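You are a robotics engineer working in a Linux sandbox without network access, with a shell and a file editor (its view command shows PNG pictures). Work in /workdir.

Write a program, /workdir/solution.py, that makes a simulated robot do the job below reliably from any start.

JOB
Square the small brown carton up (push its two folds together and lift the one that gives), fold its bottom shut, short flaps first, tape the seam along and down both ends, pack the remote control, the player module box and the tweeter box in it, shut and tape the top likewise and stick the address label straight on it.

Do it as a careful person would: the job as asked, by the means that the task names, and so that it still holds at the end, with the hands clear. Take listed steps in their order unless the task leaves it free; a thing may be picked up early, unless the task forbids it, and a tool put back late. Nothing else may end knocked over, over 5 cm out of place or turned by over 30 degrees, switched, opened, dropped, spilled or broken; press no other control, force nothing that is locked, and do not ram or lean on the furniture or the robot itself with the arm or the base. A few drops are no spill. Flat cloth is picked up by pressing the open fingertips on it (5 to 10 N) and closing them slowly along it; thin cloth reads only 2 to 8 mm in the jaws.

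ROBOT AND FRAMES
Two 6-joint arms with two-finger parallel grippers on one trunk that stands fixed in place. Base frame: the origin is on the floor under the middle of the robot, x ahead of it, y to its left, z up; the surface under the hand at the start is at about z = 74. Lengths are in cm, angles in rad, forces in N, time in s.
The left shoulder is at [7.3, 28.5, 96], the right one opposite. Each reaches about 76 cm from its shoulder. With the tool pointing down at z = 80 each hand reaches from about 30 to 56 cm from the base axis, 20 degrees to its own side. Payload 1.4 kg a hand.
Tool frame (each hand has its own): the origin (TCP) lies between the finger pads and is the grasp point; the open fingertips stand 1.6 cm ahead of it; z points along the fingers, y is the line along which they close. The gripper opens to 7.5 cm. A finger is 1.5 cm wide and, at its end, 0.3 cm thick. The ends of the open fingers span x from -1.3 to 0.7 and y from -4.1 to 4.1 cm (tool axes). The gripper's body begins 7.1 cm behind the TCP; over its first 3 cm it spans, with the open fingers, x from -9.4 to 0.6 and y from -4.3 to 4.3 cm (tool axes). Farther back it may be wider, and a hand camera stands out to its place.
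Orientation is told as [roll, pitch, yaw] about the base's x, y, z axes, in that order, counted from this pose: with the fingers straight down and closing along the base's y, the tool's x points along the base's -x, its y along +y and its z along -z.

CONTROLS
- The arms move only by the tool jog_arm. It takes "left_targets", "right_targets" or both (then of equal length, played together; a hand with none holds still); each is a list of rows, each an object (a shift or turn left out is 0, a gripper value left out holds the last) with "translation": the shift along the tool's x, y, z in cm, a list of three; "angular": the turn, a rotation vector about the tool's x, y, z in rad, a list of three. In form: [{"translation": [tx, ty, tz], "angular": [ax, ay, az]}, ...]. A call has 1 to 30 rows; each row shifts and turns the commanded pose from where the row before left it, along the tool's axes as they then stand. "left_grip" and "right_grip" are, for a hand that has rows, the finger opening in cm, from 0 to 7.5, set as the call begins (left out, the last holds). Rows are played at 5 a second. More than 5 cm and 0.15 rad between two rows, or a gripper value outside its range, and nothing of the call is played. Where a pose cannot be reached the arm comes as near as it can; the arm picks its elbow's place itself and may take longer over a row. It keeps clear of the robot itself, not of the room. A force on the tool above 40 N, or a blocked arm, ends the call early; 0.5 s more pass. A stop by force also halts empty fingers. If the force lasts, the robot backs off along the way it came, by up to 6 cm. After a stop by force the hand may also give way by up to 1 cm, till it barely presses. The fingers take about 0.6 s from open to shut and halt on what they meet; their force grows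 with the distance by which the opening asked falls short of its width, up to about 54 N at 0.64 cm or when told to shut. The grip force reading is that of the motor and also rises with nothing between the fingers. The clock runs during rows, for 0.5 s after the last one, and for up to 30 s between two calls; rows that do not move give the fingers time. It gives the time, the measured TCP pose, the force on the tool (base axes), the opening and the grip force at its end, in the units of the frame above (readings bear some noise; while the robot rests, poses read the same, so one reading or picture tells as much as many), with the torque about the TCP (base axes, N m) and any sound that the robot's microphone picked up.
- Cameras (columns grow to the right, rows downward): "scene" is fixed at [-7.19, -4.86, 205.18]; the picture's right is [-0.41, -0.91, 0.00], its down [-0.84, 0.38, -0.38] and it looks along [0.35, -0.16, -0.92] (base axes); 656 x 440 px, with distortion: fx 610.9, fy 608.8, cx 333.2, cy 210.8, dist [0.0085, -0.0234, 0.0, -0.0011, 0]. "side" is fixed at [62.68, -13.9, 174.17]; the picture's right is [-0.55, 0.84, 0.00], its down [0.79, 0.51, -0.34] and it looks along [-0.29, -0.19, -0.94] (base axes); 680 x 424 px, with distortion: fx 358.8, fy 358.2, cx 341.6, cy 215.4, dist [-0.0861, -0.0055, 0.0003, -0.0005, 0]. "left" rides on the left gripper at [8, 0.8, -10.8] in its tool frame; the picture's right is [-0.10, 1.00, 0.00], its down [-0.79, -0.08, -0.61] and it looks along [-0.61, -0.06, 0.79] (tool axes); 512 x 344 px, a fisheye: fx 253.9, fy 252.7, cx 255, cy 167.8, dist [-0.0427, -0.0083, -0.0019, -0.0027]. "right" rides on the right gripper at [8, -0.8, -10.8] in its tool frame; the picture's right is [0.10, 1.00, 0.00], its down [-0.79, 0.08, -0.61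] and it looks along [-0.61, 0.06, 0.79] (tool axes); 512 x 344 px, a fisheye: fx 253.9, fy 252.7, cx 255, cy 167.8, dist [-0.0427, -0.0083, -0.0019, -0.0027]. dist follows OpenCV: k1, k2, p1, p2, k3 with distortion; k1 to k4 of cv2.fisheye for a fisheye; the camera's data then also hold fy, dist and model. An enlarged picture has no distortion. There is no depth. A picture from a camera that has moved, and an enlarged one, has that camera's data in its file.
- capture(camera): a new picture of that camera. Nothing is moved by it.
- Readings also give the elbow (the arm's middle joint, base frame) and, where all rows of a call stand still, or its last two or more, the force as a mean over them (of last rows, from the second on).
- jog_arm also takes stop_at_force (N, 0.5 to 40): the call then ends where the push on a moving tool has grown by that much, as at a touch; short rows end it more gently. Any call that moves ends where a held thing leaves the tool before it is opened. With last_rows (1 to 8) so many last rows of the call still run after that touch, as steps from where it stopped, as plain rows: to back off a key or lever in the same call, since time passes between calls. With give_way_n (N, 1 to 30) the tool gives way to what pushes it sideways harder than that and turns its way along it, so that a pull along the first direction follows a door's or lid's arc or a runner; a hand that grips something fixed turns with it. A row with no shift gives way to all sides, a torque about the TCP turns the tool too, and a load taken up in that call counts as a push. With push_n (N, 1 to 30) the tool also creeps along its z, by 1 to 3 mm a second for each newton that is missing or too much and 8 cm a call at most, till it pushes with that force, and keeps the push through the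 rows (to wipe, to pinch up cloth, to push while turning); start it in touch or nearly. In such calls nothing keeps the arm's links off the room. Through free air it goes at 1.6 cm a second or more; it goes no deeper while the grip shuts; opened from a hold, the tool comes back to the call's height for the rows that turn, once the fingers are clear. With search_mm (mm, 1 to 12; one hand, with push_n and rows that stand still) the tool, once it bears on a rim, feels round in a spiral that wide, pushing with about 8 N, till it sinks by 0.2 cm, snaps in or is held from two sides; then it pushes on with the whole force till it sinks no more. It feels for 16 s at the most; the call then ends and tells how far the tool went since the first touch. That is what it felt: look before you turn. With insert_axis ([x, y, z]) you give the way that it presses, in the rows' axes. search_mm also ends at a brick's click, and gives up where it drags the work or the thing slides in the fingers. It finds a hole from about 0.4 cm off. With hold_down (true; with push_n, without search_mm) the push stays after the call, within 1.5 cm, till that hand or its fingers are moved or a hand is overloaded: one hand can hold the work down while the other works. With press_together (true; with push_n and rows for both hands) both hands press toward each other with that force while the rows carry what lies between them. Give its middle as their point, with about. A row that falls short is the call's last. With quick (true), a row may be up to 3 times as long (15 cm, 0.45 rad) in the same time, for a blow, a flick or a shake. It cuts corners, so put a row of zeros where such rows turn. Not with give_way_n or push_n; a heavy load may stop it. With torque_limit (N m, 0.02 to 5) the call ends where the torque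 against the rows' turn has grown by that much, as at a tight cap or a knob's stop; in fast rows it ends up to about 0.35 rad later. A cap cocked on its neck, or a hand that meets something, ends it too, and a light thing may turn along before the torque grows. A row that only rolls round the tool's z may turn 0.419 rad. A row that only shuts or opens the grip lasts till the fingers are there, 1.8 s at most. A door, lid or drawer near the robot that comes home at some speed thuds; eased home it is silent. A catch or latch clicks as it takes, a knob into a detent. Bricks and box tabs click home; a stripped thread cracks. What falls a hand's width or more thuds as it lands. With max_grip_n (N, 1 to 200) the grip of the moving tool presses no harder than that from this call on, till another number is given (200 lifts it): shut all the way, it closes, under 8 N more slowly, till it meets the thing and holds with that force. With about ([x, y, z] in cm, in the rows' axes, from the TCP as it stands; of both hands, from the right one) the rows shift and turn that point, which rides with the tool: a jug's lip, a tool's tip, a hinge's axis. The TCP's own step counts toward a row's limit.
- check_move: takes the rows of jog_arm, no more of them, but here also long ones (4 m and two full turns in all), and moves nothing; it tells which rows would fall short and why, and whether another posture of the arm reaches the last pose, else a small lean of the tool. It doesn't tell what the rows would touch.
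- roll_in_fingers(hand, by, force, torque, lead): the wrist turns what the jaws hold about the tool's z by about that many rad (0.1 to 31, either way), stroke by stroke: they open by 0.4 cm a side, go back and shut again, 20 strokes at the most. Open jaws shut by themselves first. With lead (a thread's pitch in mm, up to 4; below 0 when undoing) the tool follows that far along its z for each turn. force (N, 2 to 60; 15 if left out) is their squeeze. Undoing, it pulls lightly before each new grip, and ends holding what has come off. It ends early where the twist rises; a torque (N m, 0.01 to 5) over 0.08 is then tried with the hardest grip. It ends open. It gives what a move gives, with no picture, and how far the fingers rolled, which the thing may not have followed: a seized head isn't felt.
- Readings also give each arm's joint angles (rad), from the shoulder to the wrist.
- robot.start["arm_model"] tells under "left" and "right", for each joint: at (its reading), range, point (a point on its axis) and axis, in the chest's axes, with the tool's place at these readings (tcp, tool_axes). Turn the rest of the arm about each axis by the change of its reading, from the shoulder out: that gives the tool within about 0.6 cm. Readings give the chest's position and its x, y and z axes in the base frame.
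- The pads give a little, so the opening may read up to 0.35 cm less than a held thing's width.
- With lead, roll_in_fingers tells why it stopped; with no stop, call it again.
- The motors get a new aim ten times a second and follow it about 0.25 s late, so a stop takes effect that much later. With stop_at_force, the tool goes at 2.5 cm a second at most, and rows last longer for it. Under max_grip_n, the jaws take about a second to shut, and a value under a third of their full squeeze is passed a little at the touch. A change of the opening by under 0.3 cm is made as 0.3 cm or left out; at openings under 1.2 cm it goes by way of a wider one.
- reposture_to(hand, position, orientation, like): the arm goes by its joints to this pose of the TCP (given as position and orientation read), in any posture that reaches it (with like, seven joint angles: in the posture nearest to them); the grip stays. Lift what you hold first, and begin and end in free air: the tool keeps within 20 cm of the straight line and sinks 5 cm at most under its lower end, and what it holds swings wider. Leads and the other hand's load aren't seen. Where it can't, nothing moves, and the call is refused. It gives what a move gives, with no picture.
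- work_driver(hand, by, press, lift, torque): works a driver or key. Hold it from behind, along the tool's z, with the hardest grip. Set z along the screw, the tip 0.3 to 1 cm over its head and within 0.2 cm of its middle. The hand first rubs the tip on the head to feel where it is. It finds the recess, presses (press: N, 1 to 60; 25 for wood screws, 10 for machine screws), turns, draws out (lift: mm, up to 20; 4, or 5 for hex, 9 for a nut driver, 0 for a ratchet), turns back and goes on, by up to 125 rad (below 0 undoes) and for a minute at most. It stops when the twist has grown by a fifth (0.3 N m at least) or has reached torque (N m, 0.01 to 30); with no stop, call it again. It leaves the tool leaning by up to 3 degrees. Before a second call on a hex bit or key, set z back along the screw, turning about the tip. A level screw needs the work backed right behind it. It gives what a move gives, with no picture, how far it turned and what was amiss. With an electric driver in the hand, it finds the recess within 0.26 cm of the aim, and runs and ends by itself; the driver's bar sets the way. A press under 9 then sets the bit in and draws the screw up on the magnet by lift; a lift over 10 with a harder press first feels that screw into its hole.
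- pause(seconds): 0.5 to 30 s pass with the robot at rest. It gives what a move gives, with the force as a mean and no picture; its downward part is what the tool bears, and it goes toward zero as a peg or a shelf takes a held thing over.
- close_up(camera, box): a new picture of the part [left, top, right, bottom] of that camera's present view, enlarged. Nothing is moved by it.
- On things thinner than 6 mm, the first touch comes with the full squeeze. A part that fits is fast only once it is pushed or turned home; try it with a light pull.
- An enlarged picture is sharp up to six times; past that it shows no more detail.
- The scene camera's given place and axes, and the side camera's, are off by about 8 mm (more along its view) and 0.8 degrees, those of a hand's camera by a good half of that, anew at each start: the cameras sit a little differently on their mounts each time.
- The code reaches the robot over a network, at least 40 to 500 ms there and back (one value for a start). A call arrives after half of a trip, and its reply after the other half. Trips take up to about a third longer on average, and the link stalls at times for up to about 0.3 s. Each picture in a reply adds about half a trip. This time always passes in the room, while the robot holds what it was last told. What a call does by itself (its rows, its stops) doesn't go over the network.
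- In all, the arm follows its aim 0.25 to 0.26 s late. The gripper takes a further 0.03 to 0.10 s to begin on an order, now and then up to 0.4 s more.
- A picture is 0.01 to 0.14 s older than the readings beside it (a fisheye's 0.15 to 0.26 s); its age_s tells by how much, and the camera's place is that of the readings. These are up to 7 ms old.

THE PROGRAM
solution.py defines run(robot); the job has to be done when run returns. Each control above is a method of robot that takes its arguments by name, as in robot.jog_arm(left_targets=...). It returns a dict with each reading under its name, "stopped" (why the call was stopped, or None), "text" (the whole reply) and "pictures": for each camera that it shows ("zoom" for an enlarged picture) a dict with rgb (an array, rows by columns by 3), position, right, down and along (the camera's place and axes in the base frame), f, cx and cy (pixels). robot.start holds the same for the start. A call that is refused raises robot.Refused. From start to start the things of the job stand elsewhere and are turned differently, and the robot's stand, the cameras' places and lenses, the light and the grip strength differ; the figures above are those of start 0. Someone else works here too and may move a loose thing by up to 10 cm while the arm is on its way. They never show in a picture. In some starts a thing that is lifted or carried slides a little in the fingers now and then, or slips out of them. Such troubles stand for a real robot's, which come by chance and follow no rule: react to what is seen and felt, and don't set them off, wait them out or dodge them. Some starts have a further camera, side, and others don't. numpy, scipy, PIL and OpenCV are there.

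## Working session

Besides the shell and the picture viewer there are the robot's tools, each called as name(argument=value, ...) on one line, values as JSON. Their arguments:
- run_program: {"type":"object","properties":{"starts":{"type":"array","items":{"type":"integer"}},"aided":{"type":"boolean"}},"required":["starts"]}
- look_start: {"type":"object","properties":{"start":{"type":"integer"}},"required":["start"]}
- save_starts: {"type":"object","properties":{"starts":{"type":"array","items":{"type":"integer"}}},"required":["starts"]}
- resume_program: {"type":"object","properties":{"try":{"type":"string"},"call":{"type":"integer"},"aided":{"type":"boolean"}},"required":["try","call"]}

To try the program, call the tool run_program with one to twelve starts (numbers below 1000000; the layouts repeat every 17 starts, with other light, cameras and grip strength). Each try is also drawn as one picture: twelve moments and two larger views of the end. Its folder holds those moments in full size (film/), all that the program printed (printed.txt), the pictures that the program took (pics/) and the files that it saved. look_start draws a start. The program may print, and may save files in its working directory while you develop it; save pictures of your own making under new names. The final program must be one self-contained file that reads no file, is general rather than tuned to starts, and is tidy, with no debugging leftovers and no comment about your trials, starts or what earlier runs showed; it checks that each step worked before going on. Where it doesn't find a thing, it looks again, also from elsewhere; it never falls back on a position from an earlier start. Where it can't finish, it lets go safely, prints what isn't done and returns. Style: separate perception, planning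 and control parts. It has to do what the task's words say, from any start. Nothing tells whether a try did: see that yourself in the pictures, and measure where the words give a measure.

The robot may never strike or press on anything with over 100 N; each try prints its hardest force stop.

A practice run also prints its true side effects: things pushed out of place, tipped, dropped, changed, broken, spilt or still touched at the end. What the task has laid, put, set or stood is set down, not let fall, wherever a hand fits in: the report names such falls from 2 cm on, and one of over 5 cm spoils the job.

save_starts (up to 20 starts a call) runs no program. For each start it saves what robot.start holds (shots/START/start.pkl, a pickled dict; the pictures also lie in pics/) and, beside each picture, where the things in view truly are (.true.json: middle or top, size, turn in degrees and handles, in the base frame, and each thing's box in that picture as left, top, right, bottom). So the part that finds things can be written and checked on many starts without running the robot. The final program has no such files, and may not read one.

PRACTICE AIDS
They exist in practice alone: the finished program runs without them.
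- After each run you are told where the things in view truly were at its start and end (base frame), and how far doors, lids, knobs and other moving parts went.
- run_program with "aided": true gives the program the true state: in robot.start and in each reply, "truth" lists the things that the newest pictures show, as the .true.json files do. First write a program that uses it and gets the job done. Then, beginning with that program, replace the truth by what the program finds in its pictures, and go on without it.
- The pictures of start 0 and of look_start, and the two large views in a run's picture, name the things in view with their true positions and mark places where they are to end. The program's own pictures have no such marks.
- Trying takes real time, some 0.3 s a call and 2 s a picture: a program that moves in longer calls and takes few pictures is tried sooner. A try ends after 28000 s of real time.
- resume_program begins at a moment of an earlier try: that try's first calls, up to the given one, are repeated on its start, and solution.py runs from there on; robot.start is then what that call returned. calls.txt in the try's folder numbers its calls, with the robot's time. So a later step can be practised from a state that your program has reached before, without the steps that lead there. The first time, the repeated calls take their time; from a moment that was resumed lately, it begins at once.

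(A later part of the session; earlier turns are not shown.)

View /workdir/tmp/a.png

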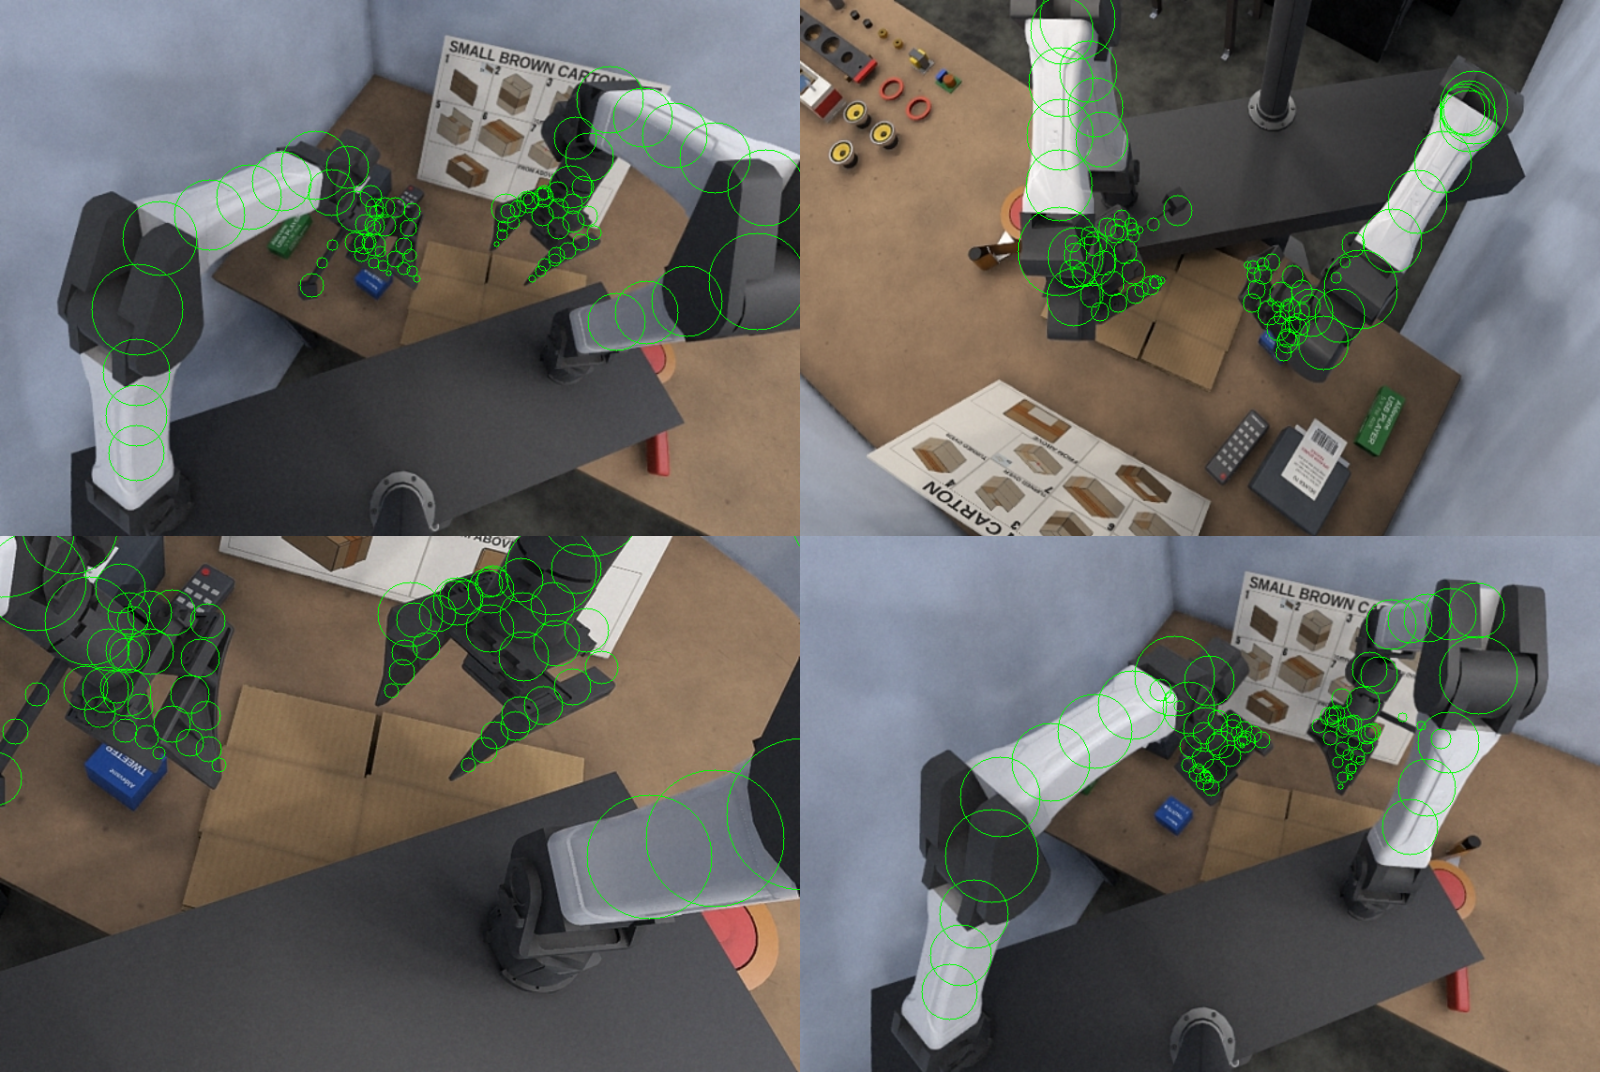

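```bash
cd /workdir && ls && ls src dev tmp | head -150 && wc -l src/*.py dev/*.py
```

```text
dev
pics
runs
shots
solution.py
src
start0
tmp
dev:
__pycache__
arm.py
body.py
build.py
data.py
dcal.py
dry.py
fake.py
geo.py
harness.py
last.sh
pics.sh
sol.py
zooms.sh

src:
a_geometry.py
b_models.py
c1_pictures.py
c2_search.py
c3_fit.py
c4_eyes.py
d_planning.py
e_control.py
f_work.py
g_survey.py

tmp:
M.pkl
a.png
b.png
c1.py
c2.py
c3.py
c4.py
c5.py
c6.py
c7.py
c8.py
c9.py
cal0.pkl
cal1.py
cal2.pkl
cal2.py
cal23.pkl
cal33.pkl
cal49.pkl
cal7.pkl
cg.py
col.py
defl.py
dry
f1.py
f2.py
h.py
kid.py
lay.py
lay2.py
lay3.py
layouts.pkl
maps.py
mont.py
obs.pkl
p1.py
p2.py
p3.py
p4.py
p5.py
p6.py
poses.pkl
prof.py
rect.py
turn.py
v.py
   154 src/a_geometry.py
   261 src/b_models.py
   150 src/c1_pictures.py
    98 src/c2_search.py
   199 src/c3_fit.py
    53 src/c4_eyes.py
   145 src/d_planning.py
   162 src/e_control.py
    63 src/f_work.py
    50 src/g_survey.py
   197 dev/arm.py
    27 dev/body.py
     3 dev/build.py
    67 dev/data.py
    41 dev/dcal.py
    29 dev/dry.py
    26 dev/fake.py
   100 dev/geo.py
    54 dev/harness.py
  1335 dev/sol.py
  3214 total
```

```bash
cd /workdir && cat src/a_geometry.py src/b_models.py
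```

```text
"""Square up, fold, tape, pack and label the small brown carton with two arms.

Lengths are in cm, angles in rad, forces in N. A pose is a 4x4 matrix, and most
functions take whole stacks of them. The parts of the program are

    geometry and models   shapes and sizes of the robot and of the things
    perception            finds the things in pictures and calibrates the arms
    planning              chooses places, hand postures and ways between them
    control               drives the soft arms along planned ways
    the job               the steps in their order, each with its check
"""
import time
from dataclasses import dataclass, field, replace
from itertools import permutations, product

import cv2
import numpy as np
from scipy import ndimage
from scipy.linalg import block_diag
from scipy.sparse.csgraph import dijkstra
from scipy.spatial.transform import Rotation

# =============================================================================
# Geometry
# =============================================================================

X, Y, Z = np.eye(3)
QUARTER = np.pi / 2


def vec(x=0., y=0., z=0.):
    return np.stack(np.broadcast_arrays(x, y, z), -1).astype(float)


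def norm(v):
    return np.sqrt(np.einsum('...i,...i', v, v))


def unit(v):
    return v / (norm(v)[..., None] + 1e-12)


def wrap(angle, period=2 * np.pi):
    return (angle + period / 2) % period - period / 2


def at(point):
    """The unturned pose at a point."""
    point = np.asarray(point, float)
    pose = np.zeros(point.shape[:-1] + (4, 4)) + np.eye(4)
    pose[..., :3, 3] = point
    return pose


def shift(x=0., y=0., z=0.):
    return at(vec(x, y, z))


def turn(axis, angle):
    """A rotation about one unit axis."""
    x, y, z = axis
    cross = np.array([[0, -z, y, 0], [z, 0, -x, 0], [-y, x, 0, 0], [0, 0, 0, 0]])
    angle = np.asarray(angle, float)[..., None, None]
    return np.eye(4) + np.sin(angle) * cross + (1 - np.cos(angle)) * (cross @ cross)


def twist(six):
    """The pose for a shift followed by a rotation vector."""
    return at(six[:3]) @ turn(unit(six[3:]), norm(six[3:]))


def rotation_vector(pose):
    return Rotation.from_matrix(pose[..., :3, :3]).as_rotvec()


def origin(pose):
    return pose[..., :3, 3]


def heading(pose):
    return np.arctan2(pose[..., 1, 0], pose[..., 0, 0])


def rotate(pose, vector):
    return np.einsum('...ij,...j->...i', pose[..., :3, :3], vector)


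def apply(pose, point):
    return rotate(pose, point) + origin(pose)


def inverse(pose):
    result = at(-np.einsum('...ji,...j->...i', pose[..., :3, :3], origin(pose)))
    result[..., :3, :3] = np.swapaxes(pose[..., :3, :3], -1, -2)
    return result


def attitude(pose):
    """The rotation of a pose alone."""
    return at(-origin(pose)) @ pose


def blend(first, last, share):
    """Poses on the straight way between two."""
    share = np.asarray(share, float)
    spin = rotation_vector(inverse(first) @ last)
    return at(share[..., None] * (origin(last) - origin(first))) @ first @ turn(unit(spin), share * norm(spin))


def distance(first, last):
    """How far apart and how much turned two poses are."""
    step = inverse(first) @ last
    return norm(origin(step)), np.arccos(np.clip(np.einsum('...ii', step) / 2 - 1, -1, 1))


def grid(*ranges):
    """All combinations of the values, as one column for each range."""
    return [column.ravel() for column in np.meshgrid(*ranges, indexing='ij')]


def span(low, high, step):
    return np.linspace(low, high, int(round(abs(high - low) / step)) + 1)


class Boxes:
    """A set of cuboids, given by the poses of their middles and their sizes."""

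    def __init__(self, poses=(), sizes=()):
        self.poses = np.reshape(poses, (-1, 4, 4))
        self.sizes = np.reshape(sizes, (-1, 3)).astype(float)

    def __add__(self, other):
        return Boxes(np.concatenate([self.poses, other.poses]), np.concatenate([self.sizes, other.sizes]))

    def gap(self, points):
        """The distance of points from the nearest box, negative inside it."""
        flat = np.ascontiguousarray(np.reshape(points, (-1, 3)).T, np.float32)
        nearest = np.full(flat.shape[1], 99, np.float32)
        for back, size in zip(np.float32(inverse(self.poses)), np.float32(self.sizes)):
            beyond = np.abs(back[:3, :3] @ flat + back[:3, 3:]) - size[:, None] / 2
            gap = np.sqrt((np.maximum(beyond, 0) ** 2).sum(0)) + np.minimum(beyond.max(0), 0)
            nearest = np.minimum(nearest, gap)
        return nearest.reshape(np.shape(points)[:-1])

    def hide(self, eye, points):
        """Which points lie behind a box, seen from the eye."""
        hidden = np.zeros(len(points), bool)
        for back, size in zip(inverse(self.poses), self.sizes):
            start = apply(back, eye)
            way = back[:3, :3] @ (points - eye).T + 1e-9
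            near, far = (-size / 2 - start)[:, None] / way, (size / 2 - start)[:, None] / way
            enter, leave = np.minimum(near, far).max(0), np.maximum(near, far).min(0)
            hidden |= (enter < leave) & (enter < 1) & (leave > 0)
        return hidden


# =============================================================================
# Model of the robot
# =============================================================================

LEFT, RIGHT = HANDS = 'left', 'right'
SIDE = {LEFT: -1, RIGHT: 1}
OTHER = {LEFT: RIGHT, RIGHT: LEFT}
SHOULDER = {LEFT: vec(6, 30, 96), RIGHT: vec(6, -30, 96)}
TABLE_Z = 74.

# The joints: swing, shoulder, elbow, wrist pitch, wrist yaw, roll.
JOINT_LOW = np.array([-2.583, -1.536, .035, -1.536, -1.536, -2.059])
JOINT_HIGH = np.array([2.583, 2.059, 3.054, 1.536, 1.536, 2.059])
CM_PER_RAD = 12.
JOINT_AXES = np.array([Z, Y, Y, Y, X, Z])
JOINT_STIFFNESS = np.array([8000., 8000, 8000, 1000, 1000, 1000])
# The links bend too, unseen by the motors, by this share of what the joints give.
FLEX = .18
HAND_WEIGHT, HAND_BALANCE = 6.5, vec(-3, 0, -9)
LINKS = at([[0, 0, 0], [2, 0, 0], [0, 0, 26.4], [-6, 0, 24.5], [0, 0, 7.4], [0, 0, 3.55], [4.4, 0, 13.08]])

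WIDE_OPEN = 7.5
TIP = vec(-.3, 0, 1.6)
TIP_HALF = vec(.8, .3, 0)

# Balls (x, y, z, radius) that cover the arm, each in the frame of its link.
FINGER_BALLS = np.array([[-.3, .2, 1.1, .6], [-.8, .4, -.5, 1], [-.3, .6, -2.4, 1], [-2.6, .6, -2.3, 1.1],
                         [-.5, 1.2, -4.9, 1.3], [-3, 1.2, -4.7, 1.4], [-5.6, 1.2, -5.4, 1.4], [-8.1, 1.2, -6.3, 1.3]])
GRIPPER_BALLS = np.array([[x, y, -8, 1.7] for x in (-7.7, -4.4, -1) for y in (-2.9, 0, 2.9)]
                         + [[-4.4, 0, -11.8, 3.2], [-7.8, 0, -11, 1.9], [-4.4, 0, -16.6, 3.5],
                            [2, 0, -12.4, .9], [5, 0, -12.4, .9], [8.4, 0, -12, 1.9]])
LINK_BALLS = {4: np.array([[-4.5, 0, 0, 3.4]]),
              3: np.array([[0, 0, 0, 5.]]),
              2: np.array([[-6, 0, z, 3.7] for z in (18, 13, 8, 3)] + [[-2, 0, 0, 6.5]]),
              1: np.array([[0, 0, z, 4.] for z in (19, 13, 7)])}
HAND_BALLS = 2 * len(FINGER_BALLS) + len(GRIPPER_BALLS) + 2
UPPER_ARM = slice(HAND_BALLS + 5, HAND_BALLS + 8)

TRUNK = Boxes(at([[4.1, 0, 82.5], [6, 30, 92.5], [6, -30, 92.5], [-6, 0, 125]]),
              [[24.4, 86.8, 6.4], [10, 9, 15], [10, 9, 15], [9, 10, 80]])
TABLE = Boxes(shift(40, 0, TABLE_Z - 10), [300, 300, 20])


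def link_poses(hand, joints):
    """The poses of the six links and of the tool."""
    poses = [at(SHOULDER[hand])]
    for index, axis in enumerate(JOINT_AXES):
        poses.append(poses[-1] @ LINKS[index] @ turn(axis, joints[..., index]))
    return poses[1:] + [poses[-1] @ LINKS[6]]


def tool_pose(hand, joints):
    return link_poses(hand, joints)[6]


def solve_joints(hand, pose):
    """The joint angles for a tool pose, and how far it is within the arm's span."""
    upper, fore, crook = 26.4, np.hypot(6, 24.5), np.arctan2(6, 24.5)
    wrist = apply(pose, vec(-4.4, 0, -16.63)) - SHOULDER[hand]
    swing = np.arctan2(wrist[..., 1], wrist[..., 0])
    axes = turn(Z, -swing) @ pose
    pitch = wrap(np.arctan2(axes[..., 0, 2], axes[..., 2, 2]) - 2.35) + 2.35
    out = norm(wrist[..., :2]) - 2 - 7.4 * np.sin(pitch)
    rise = wrist[..., 2] - 7.4 * np.cos(pitch)
    length = np.hypot(out, rise)
    bend = np.arccos(np.clip((length ** 2 - upper ** 2 - fore ** 2) / (2 * upper * fore), -1, 1))
    shoulder = np.arctan2(out, rise) - np.arctan2(fore * np.sin(bend), upper + fore * np.cos(bend))
    joints = np.stack([swing, shoulder, bend + crook, pitch - shoulder - bend - crook,
                       -np.arcsin(np.clip(axes[..., 1, 2], -1, 1)), np.arctan2(axes[..., 1, 0], axes[..., 1, 1])], -1)
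    return joints, np.minimum(upper + fore - length, norm(wrist[..., :2]) - 6)


def wrench_at(pose, point, force):
    """The force and the torque (N cm) about the TCP for a force at a point of the tool."""
    torque = np.cross(rotate(pose, point), force)
    return np.concatenate([np.broadcast_to(force, torque.shape), torque], -1)


def deflection(hand, joints, wrench):
    """How far the joints give when the tool exerts a wrench."""
    poses = np.stack(link_poses(hand, joints), -3)
    force, torque = wrench[..., None, :3], wrench[..., None, 3:]
    moments = np.cross(origin(poses[..., 6:, :, :]) - origin(poses[..., :6, :, :]), force) + torque
    return (rotate(poses[..., :6, :, :], JOINT_AXES) * moments).sum(-1) / JOINT_STIFFNESS


def place_balls(pose, balls):
    centres = balls[..., :3] @ np.swapaxes(pose[..., :3, :3], -1, -2) + origin(pose)[..., None, :]
    return np.concatenate([centres, np.broadcast_to(balls[..., 3:], centres.shape[:-1] + (1,))], -1)


class Arm:
    """An arm as it truly is. Joint angles are those that its motors read.

    Its errors are six joint offsets, its sag, and the shift and tilt of its foot.
    """
    # The readings are zeroed so that, in this posture, the joint offsets do not displace the TCP.
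    ZEROED = np.array([0, .3, 1.9, np.pi - 2.2, 0, 0])

    def __init__(self, hand, errors):
        self.hand, self.errors = hand, errors
        read, true = origin(tool_pose(hand, np.array([self.ZEROED, self.ZEROED + self._offsets(self.ZEROED)])))
        self.foot = at(read) @ twist(np.r_[errors[7:12], 0]) @ at(-true)

    def _offsets(self, joints):
        weight = wrench_at(tool_pose(self.hand, joints), HAND_BALANCE, -HAND_WEIGHT * Z)
        return self.errors[:6] + (1 + self.errors[6]) * FLEX * deflection(self.hand, joints, weight)

    def pose(self, joints):
        return self.foot @ tool_pose(self.hand, joints + self._offsets(joints))

    def solve(self, pose):
        """The joint angles for a tool pose, and the least room to a limit (negative: out of reach)."""
        joints, room = solve_joints(self.hand, inverse(self.foot) @ pose)
        joints = joints - self._offsets(joints)
        return joints, np.minimum(room, CM_PER_RAD * np.minimum(joints - JOINT_LOW, JOINT_HIGH - joints).min(-1))

    def balls(self, joints, opening, load=None):
        """Balls that cover the arm, from the fingertips to the upper arm, and then those of its load."""
        poses = link_poses(self.hand, joints + self._offsets(joints))
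        finger = FINGER_BALLS + [0, opening / 2, 0, 0]
        fingers = np.stack([finger, finger * [1, -1, 1, 1]], 1).reshape(-1, 4)
        parts = [(6, fingers), (6, GRIPPER_BALLS), *LINK_BALLS.items()] + ([] if load is None else [(6, load)])
        return np.concatenate([place_balls(self.foot @ poses[link], balls) for link, balls in parts], -2)


def ball_gaps(some, others):
    """For each of some balls, the distance to the nearest of the others."""
    a, b = np.float32(some[..., :3] - vec(30, 0, 90)), np.float32(others[..., :3] - vec(30, 0, 90))
    square = (a * a).sum(-1)[..., None] + (b * b).sum(-1)[..., None, :] - 2 * a @ np.swapaxes(b, -1, -2)
    return (np.sqrt(np.abs(square)) - np.float32(others[..., None, :, 3])).min(-1) - some[..., 3]


def posture(yaw=0., tilt=0., lean=0.):
    """Fingers down with the gripper's body toward yaw, then tilted that way and leant to its left."""
    return turn(Z, yaw) @ turn(Y, -np.asarray(tilt)) @ turn(X, lean) @ turn(Y, np.pi)


def tip_at(point, postures, tool_point=TIP):
    """Tool poses that put a point of the tool on a point."""
    return at(point) @ postures @ at(-tool_point)


def touch(point, normal, postures):
    """Tool poses in which the shut fingertips just touch a surface with this outward normal."""
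    lead = np.abs(rotate(inverse(postures), normal)) @ TIP_HALF
    return tip_at(point + lead[..., None] * normal, postures)


# =============================================================================
# Models of the things
# =============================================================================

LENGTH, WIDTH, FLAP, CARD = 20., 14., 7., .36
LONG_HINGE, SHORT_HINGE = 4.82, 4.44
LID = LONG_HINGE + CARD / 2
NEAR, RIGHT_END, FAR, LEFT_END = range(4)
END = {LEFT: LEFT_END, RIGHT: RIGHT_END}
FLAT = .035


@dataclass(frozen=True)
class Carton:
    """A tube of four walls with four flaps at either mouth.

    Its x runs to the right end wall. Upright, its first four flaps are the upper
    ones; lying, they are the near ones. A flap's angle is 0 in line with its wall.
    """
    x: float
    y: float
    yaw: float
    upright: bool = False
    shear: float = QUARTER
    flaps: tuple = (0.,) * 8

    @property
    def height(self):
        """The height of the tube's middle above the table."""
        if self.upright:
            return max(LID, LONG_HINGE + FLAP * np.cos(min(self.flaps[4::2])))
        return CARD + WIDTH / 2 * np.sin(self.shear)

    @property
    def foot(self):
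        return shift(self.x, self.y, TABLE_Z) @ turn(Z, self.yaw)

    @property
    def middle(self):
        return self.foot @ shift(z=self.height)

    @property
    def top(self):
        return self.middle @ shift(z=LID)

    def walls(self):
        """The middles of the walls: x along the wall, y inward, z toward the first mouth."""
        along, across = X * LENGTH / 2, rotate(turn(Z, self.shear), X * WIDTH / 2)
        tube = self.middle @ turn(X, 0 if self.upright else QUARTER)
        return (tube @ at([-across, along, across, -along]) @ turn(Z, [0, self.shear, np.pi, np.pi + self.shear])
                @ shift(y=-CARD / 2))

    def hinges(self):
        """The middles of the eight hinges: y inward, z along the unfolded flap."""
        walls, up = self.walls(), shift(z=[LONG_HINGE, SHORT_HINGE] * 2)
        return np.concatenate([walls @ up, walls @ turn(Y, np.pi) @ up])

    def boxes(self):
        flaps = self.hinges() @ turn(X, -np.array(self.flaps)) @ shift(z=FLAP / 2)
        return Boxes(np.concatenate([self.walls(), flaps]),
                     [[LENGTH, CARD, 2 * LONG_HINGE], [WIDTH, CARD, 2 * SHORT_HINGE]] * 2
                     + [[LENGTH - .3, CARD, FLAP], [WIDTH - .5, CARD, FLAP]] * 4)

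    def folded(self, angles):
        """The same carton with some flaps at other angles."""
        return replace(self, flaps=tuple(angles.get(index, angle) for index, angle in enumerate(self.flaps)))


# The tape gun's x runs from its handle to its roller, its z out of the red hub.
GUN_Z = TABLE_Z + 2.9
ROLLER, ROLLER_RADIUS = vec(14.15, -5.05), 1.2
HUB, HUB_RADIUS, ROLL_RADIUS = vec(3.65, .9, 2.6), 3.7, 5.35
HANDLE_Y, HANDLE_WIDTH = -1.65, 2.2
GUN_WEIGHT, GUN_BALANCE = 4.3, vec(1.5, -.3)
GUN_BALLS = np.array([[*ROLLER[:2], z, 1.3] for z in (-1.8, 0, 1.8)] + [[11, -2.8, 0, 2.]]
                     + [[HUB[0] + 2.7 * np.cos(a), HUB[1] + 2.7 * np.sin(a), 0, 3.] for a in np.arange(8) * np.pi / 4]
                     + [[x, HANDLE_Y, 0, 1.7] for x in (-14, -11.5, -9, -6.5, -4)])

# The things to pack: their sizes, with the jaws closing along y, and their colours.
GOODS = {'remote control': (vec(12.5, 4.2, 1.9), 'grey'),
         'player module box': (vec(10.5, 4.2, 2.8), 'green'),
         'tweeter box': (vec(5.6, 5.2, 3.6), 'blue')}

# The label's x runs from its free end onto the feeder.
LABEL, LABEL_Z = vec(10, 6.2, .04), 7.5
FEEDER, FEEDER_AHEAD = vec(11.8, 12, 7.45), 3.25

# The leaflet leans back, toward its y, from its lower edge.
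LEAFLET, LEAFLET_LEAN = vec(42, .4, 29), .43


def standing(foot, size):
    """A box that stands on a pose."""
    return Boxes(foot @ shift(z=size[2] / 2), size)


def on_table(x, y, yaw):
    return shift(x, y, TABLE_Z) @ turn(Z, yaw)


def bulk(name, foot):
    """The room that a thing takes up on the table."""
    if name == 'leaflet':
        sides = foot @ shift(y=[0, 19.3]) @ turn(X, [-LEAFLET_LEAN, .27])
        return Boxes(sides @ shift(z=LEAFLET[2] / 2), [LEAFLET + 2] * 2)
    if name == 'label':
        return standing(foot @ shift(FEEDER_AHEAD), FEEDER) + standing(foot @ shift(z=LABEL_Z), LABEL)
    if name == 'tape gun':
        return standing(foot @ shift(6.6), vec(17.5, 12.5, 5.8)) + standing(foot @ shift(-8, HANDLE_Y), vec(15, 2.4, 4.5))
    return standing(foot, GOODS[name][0])
```

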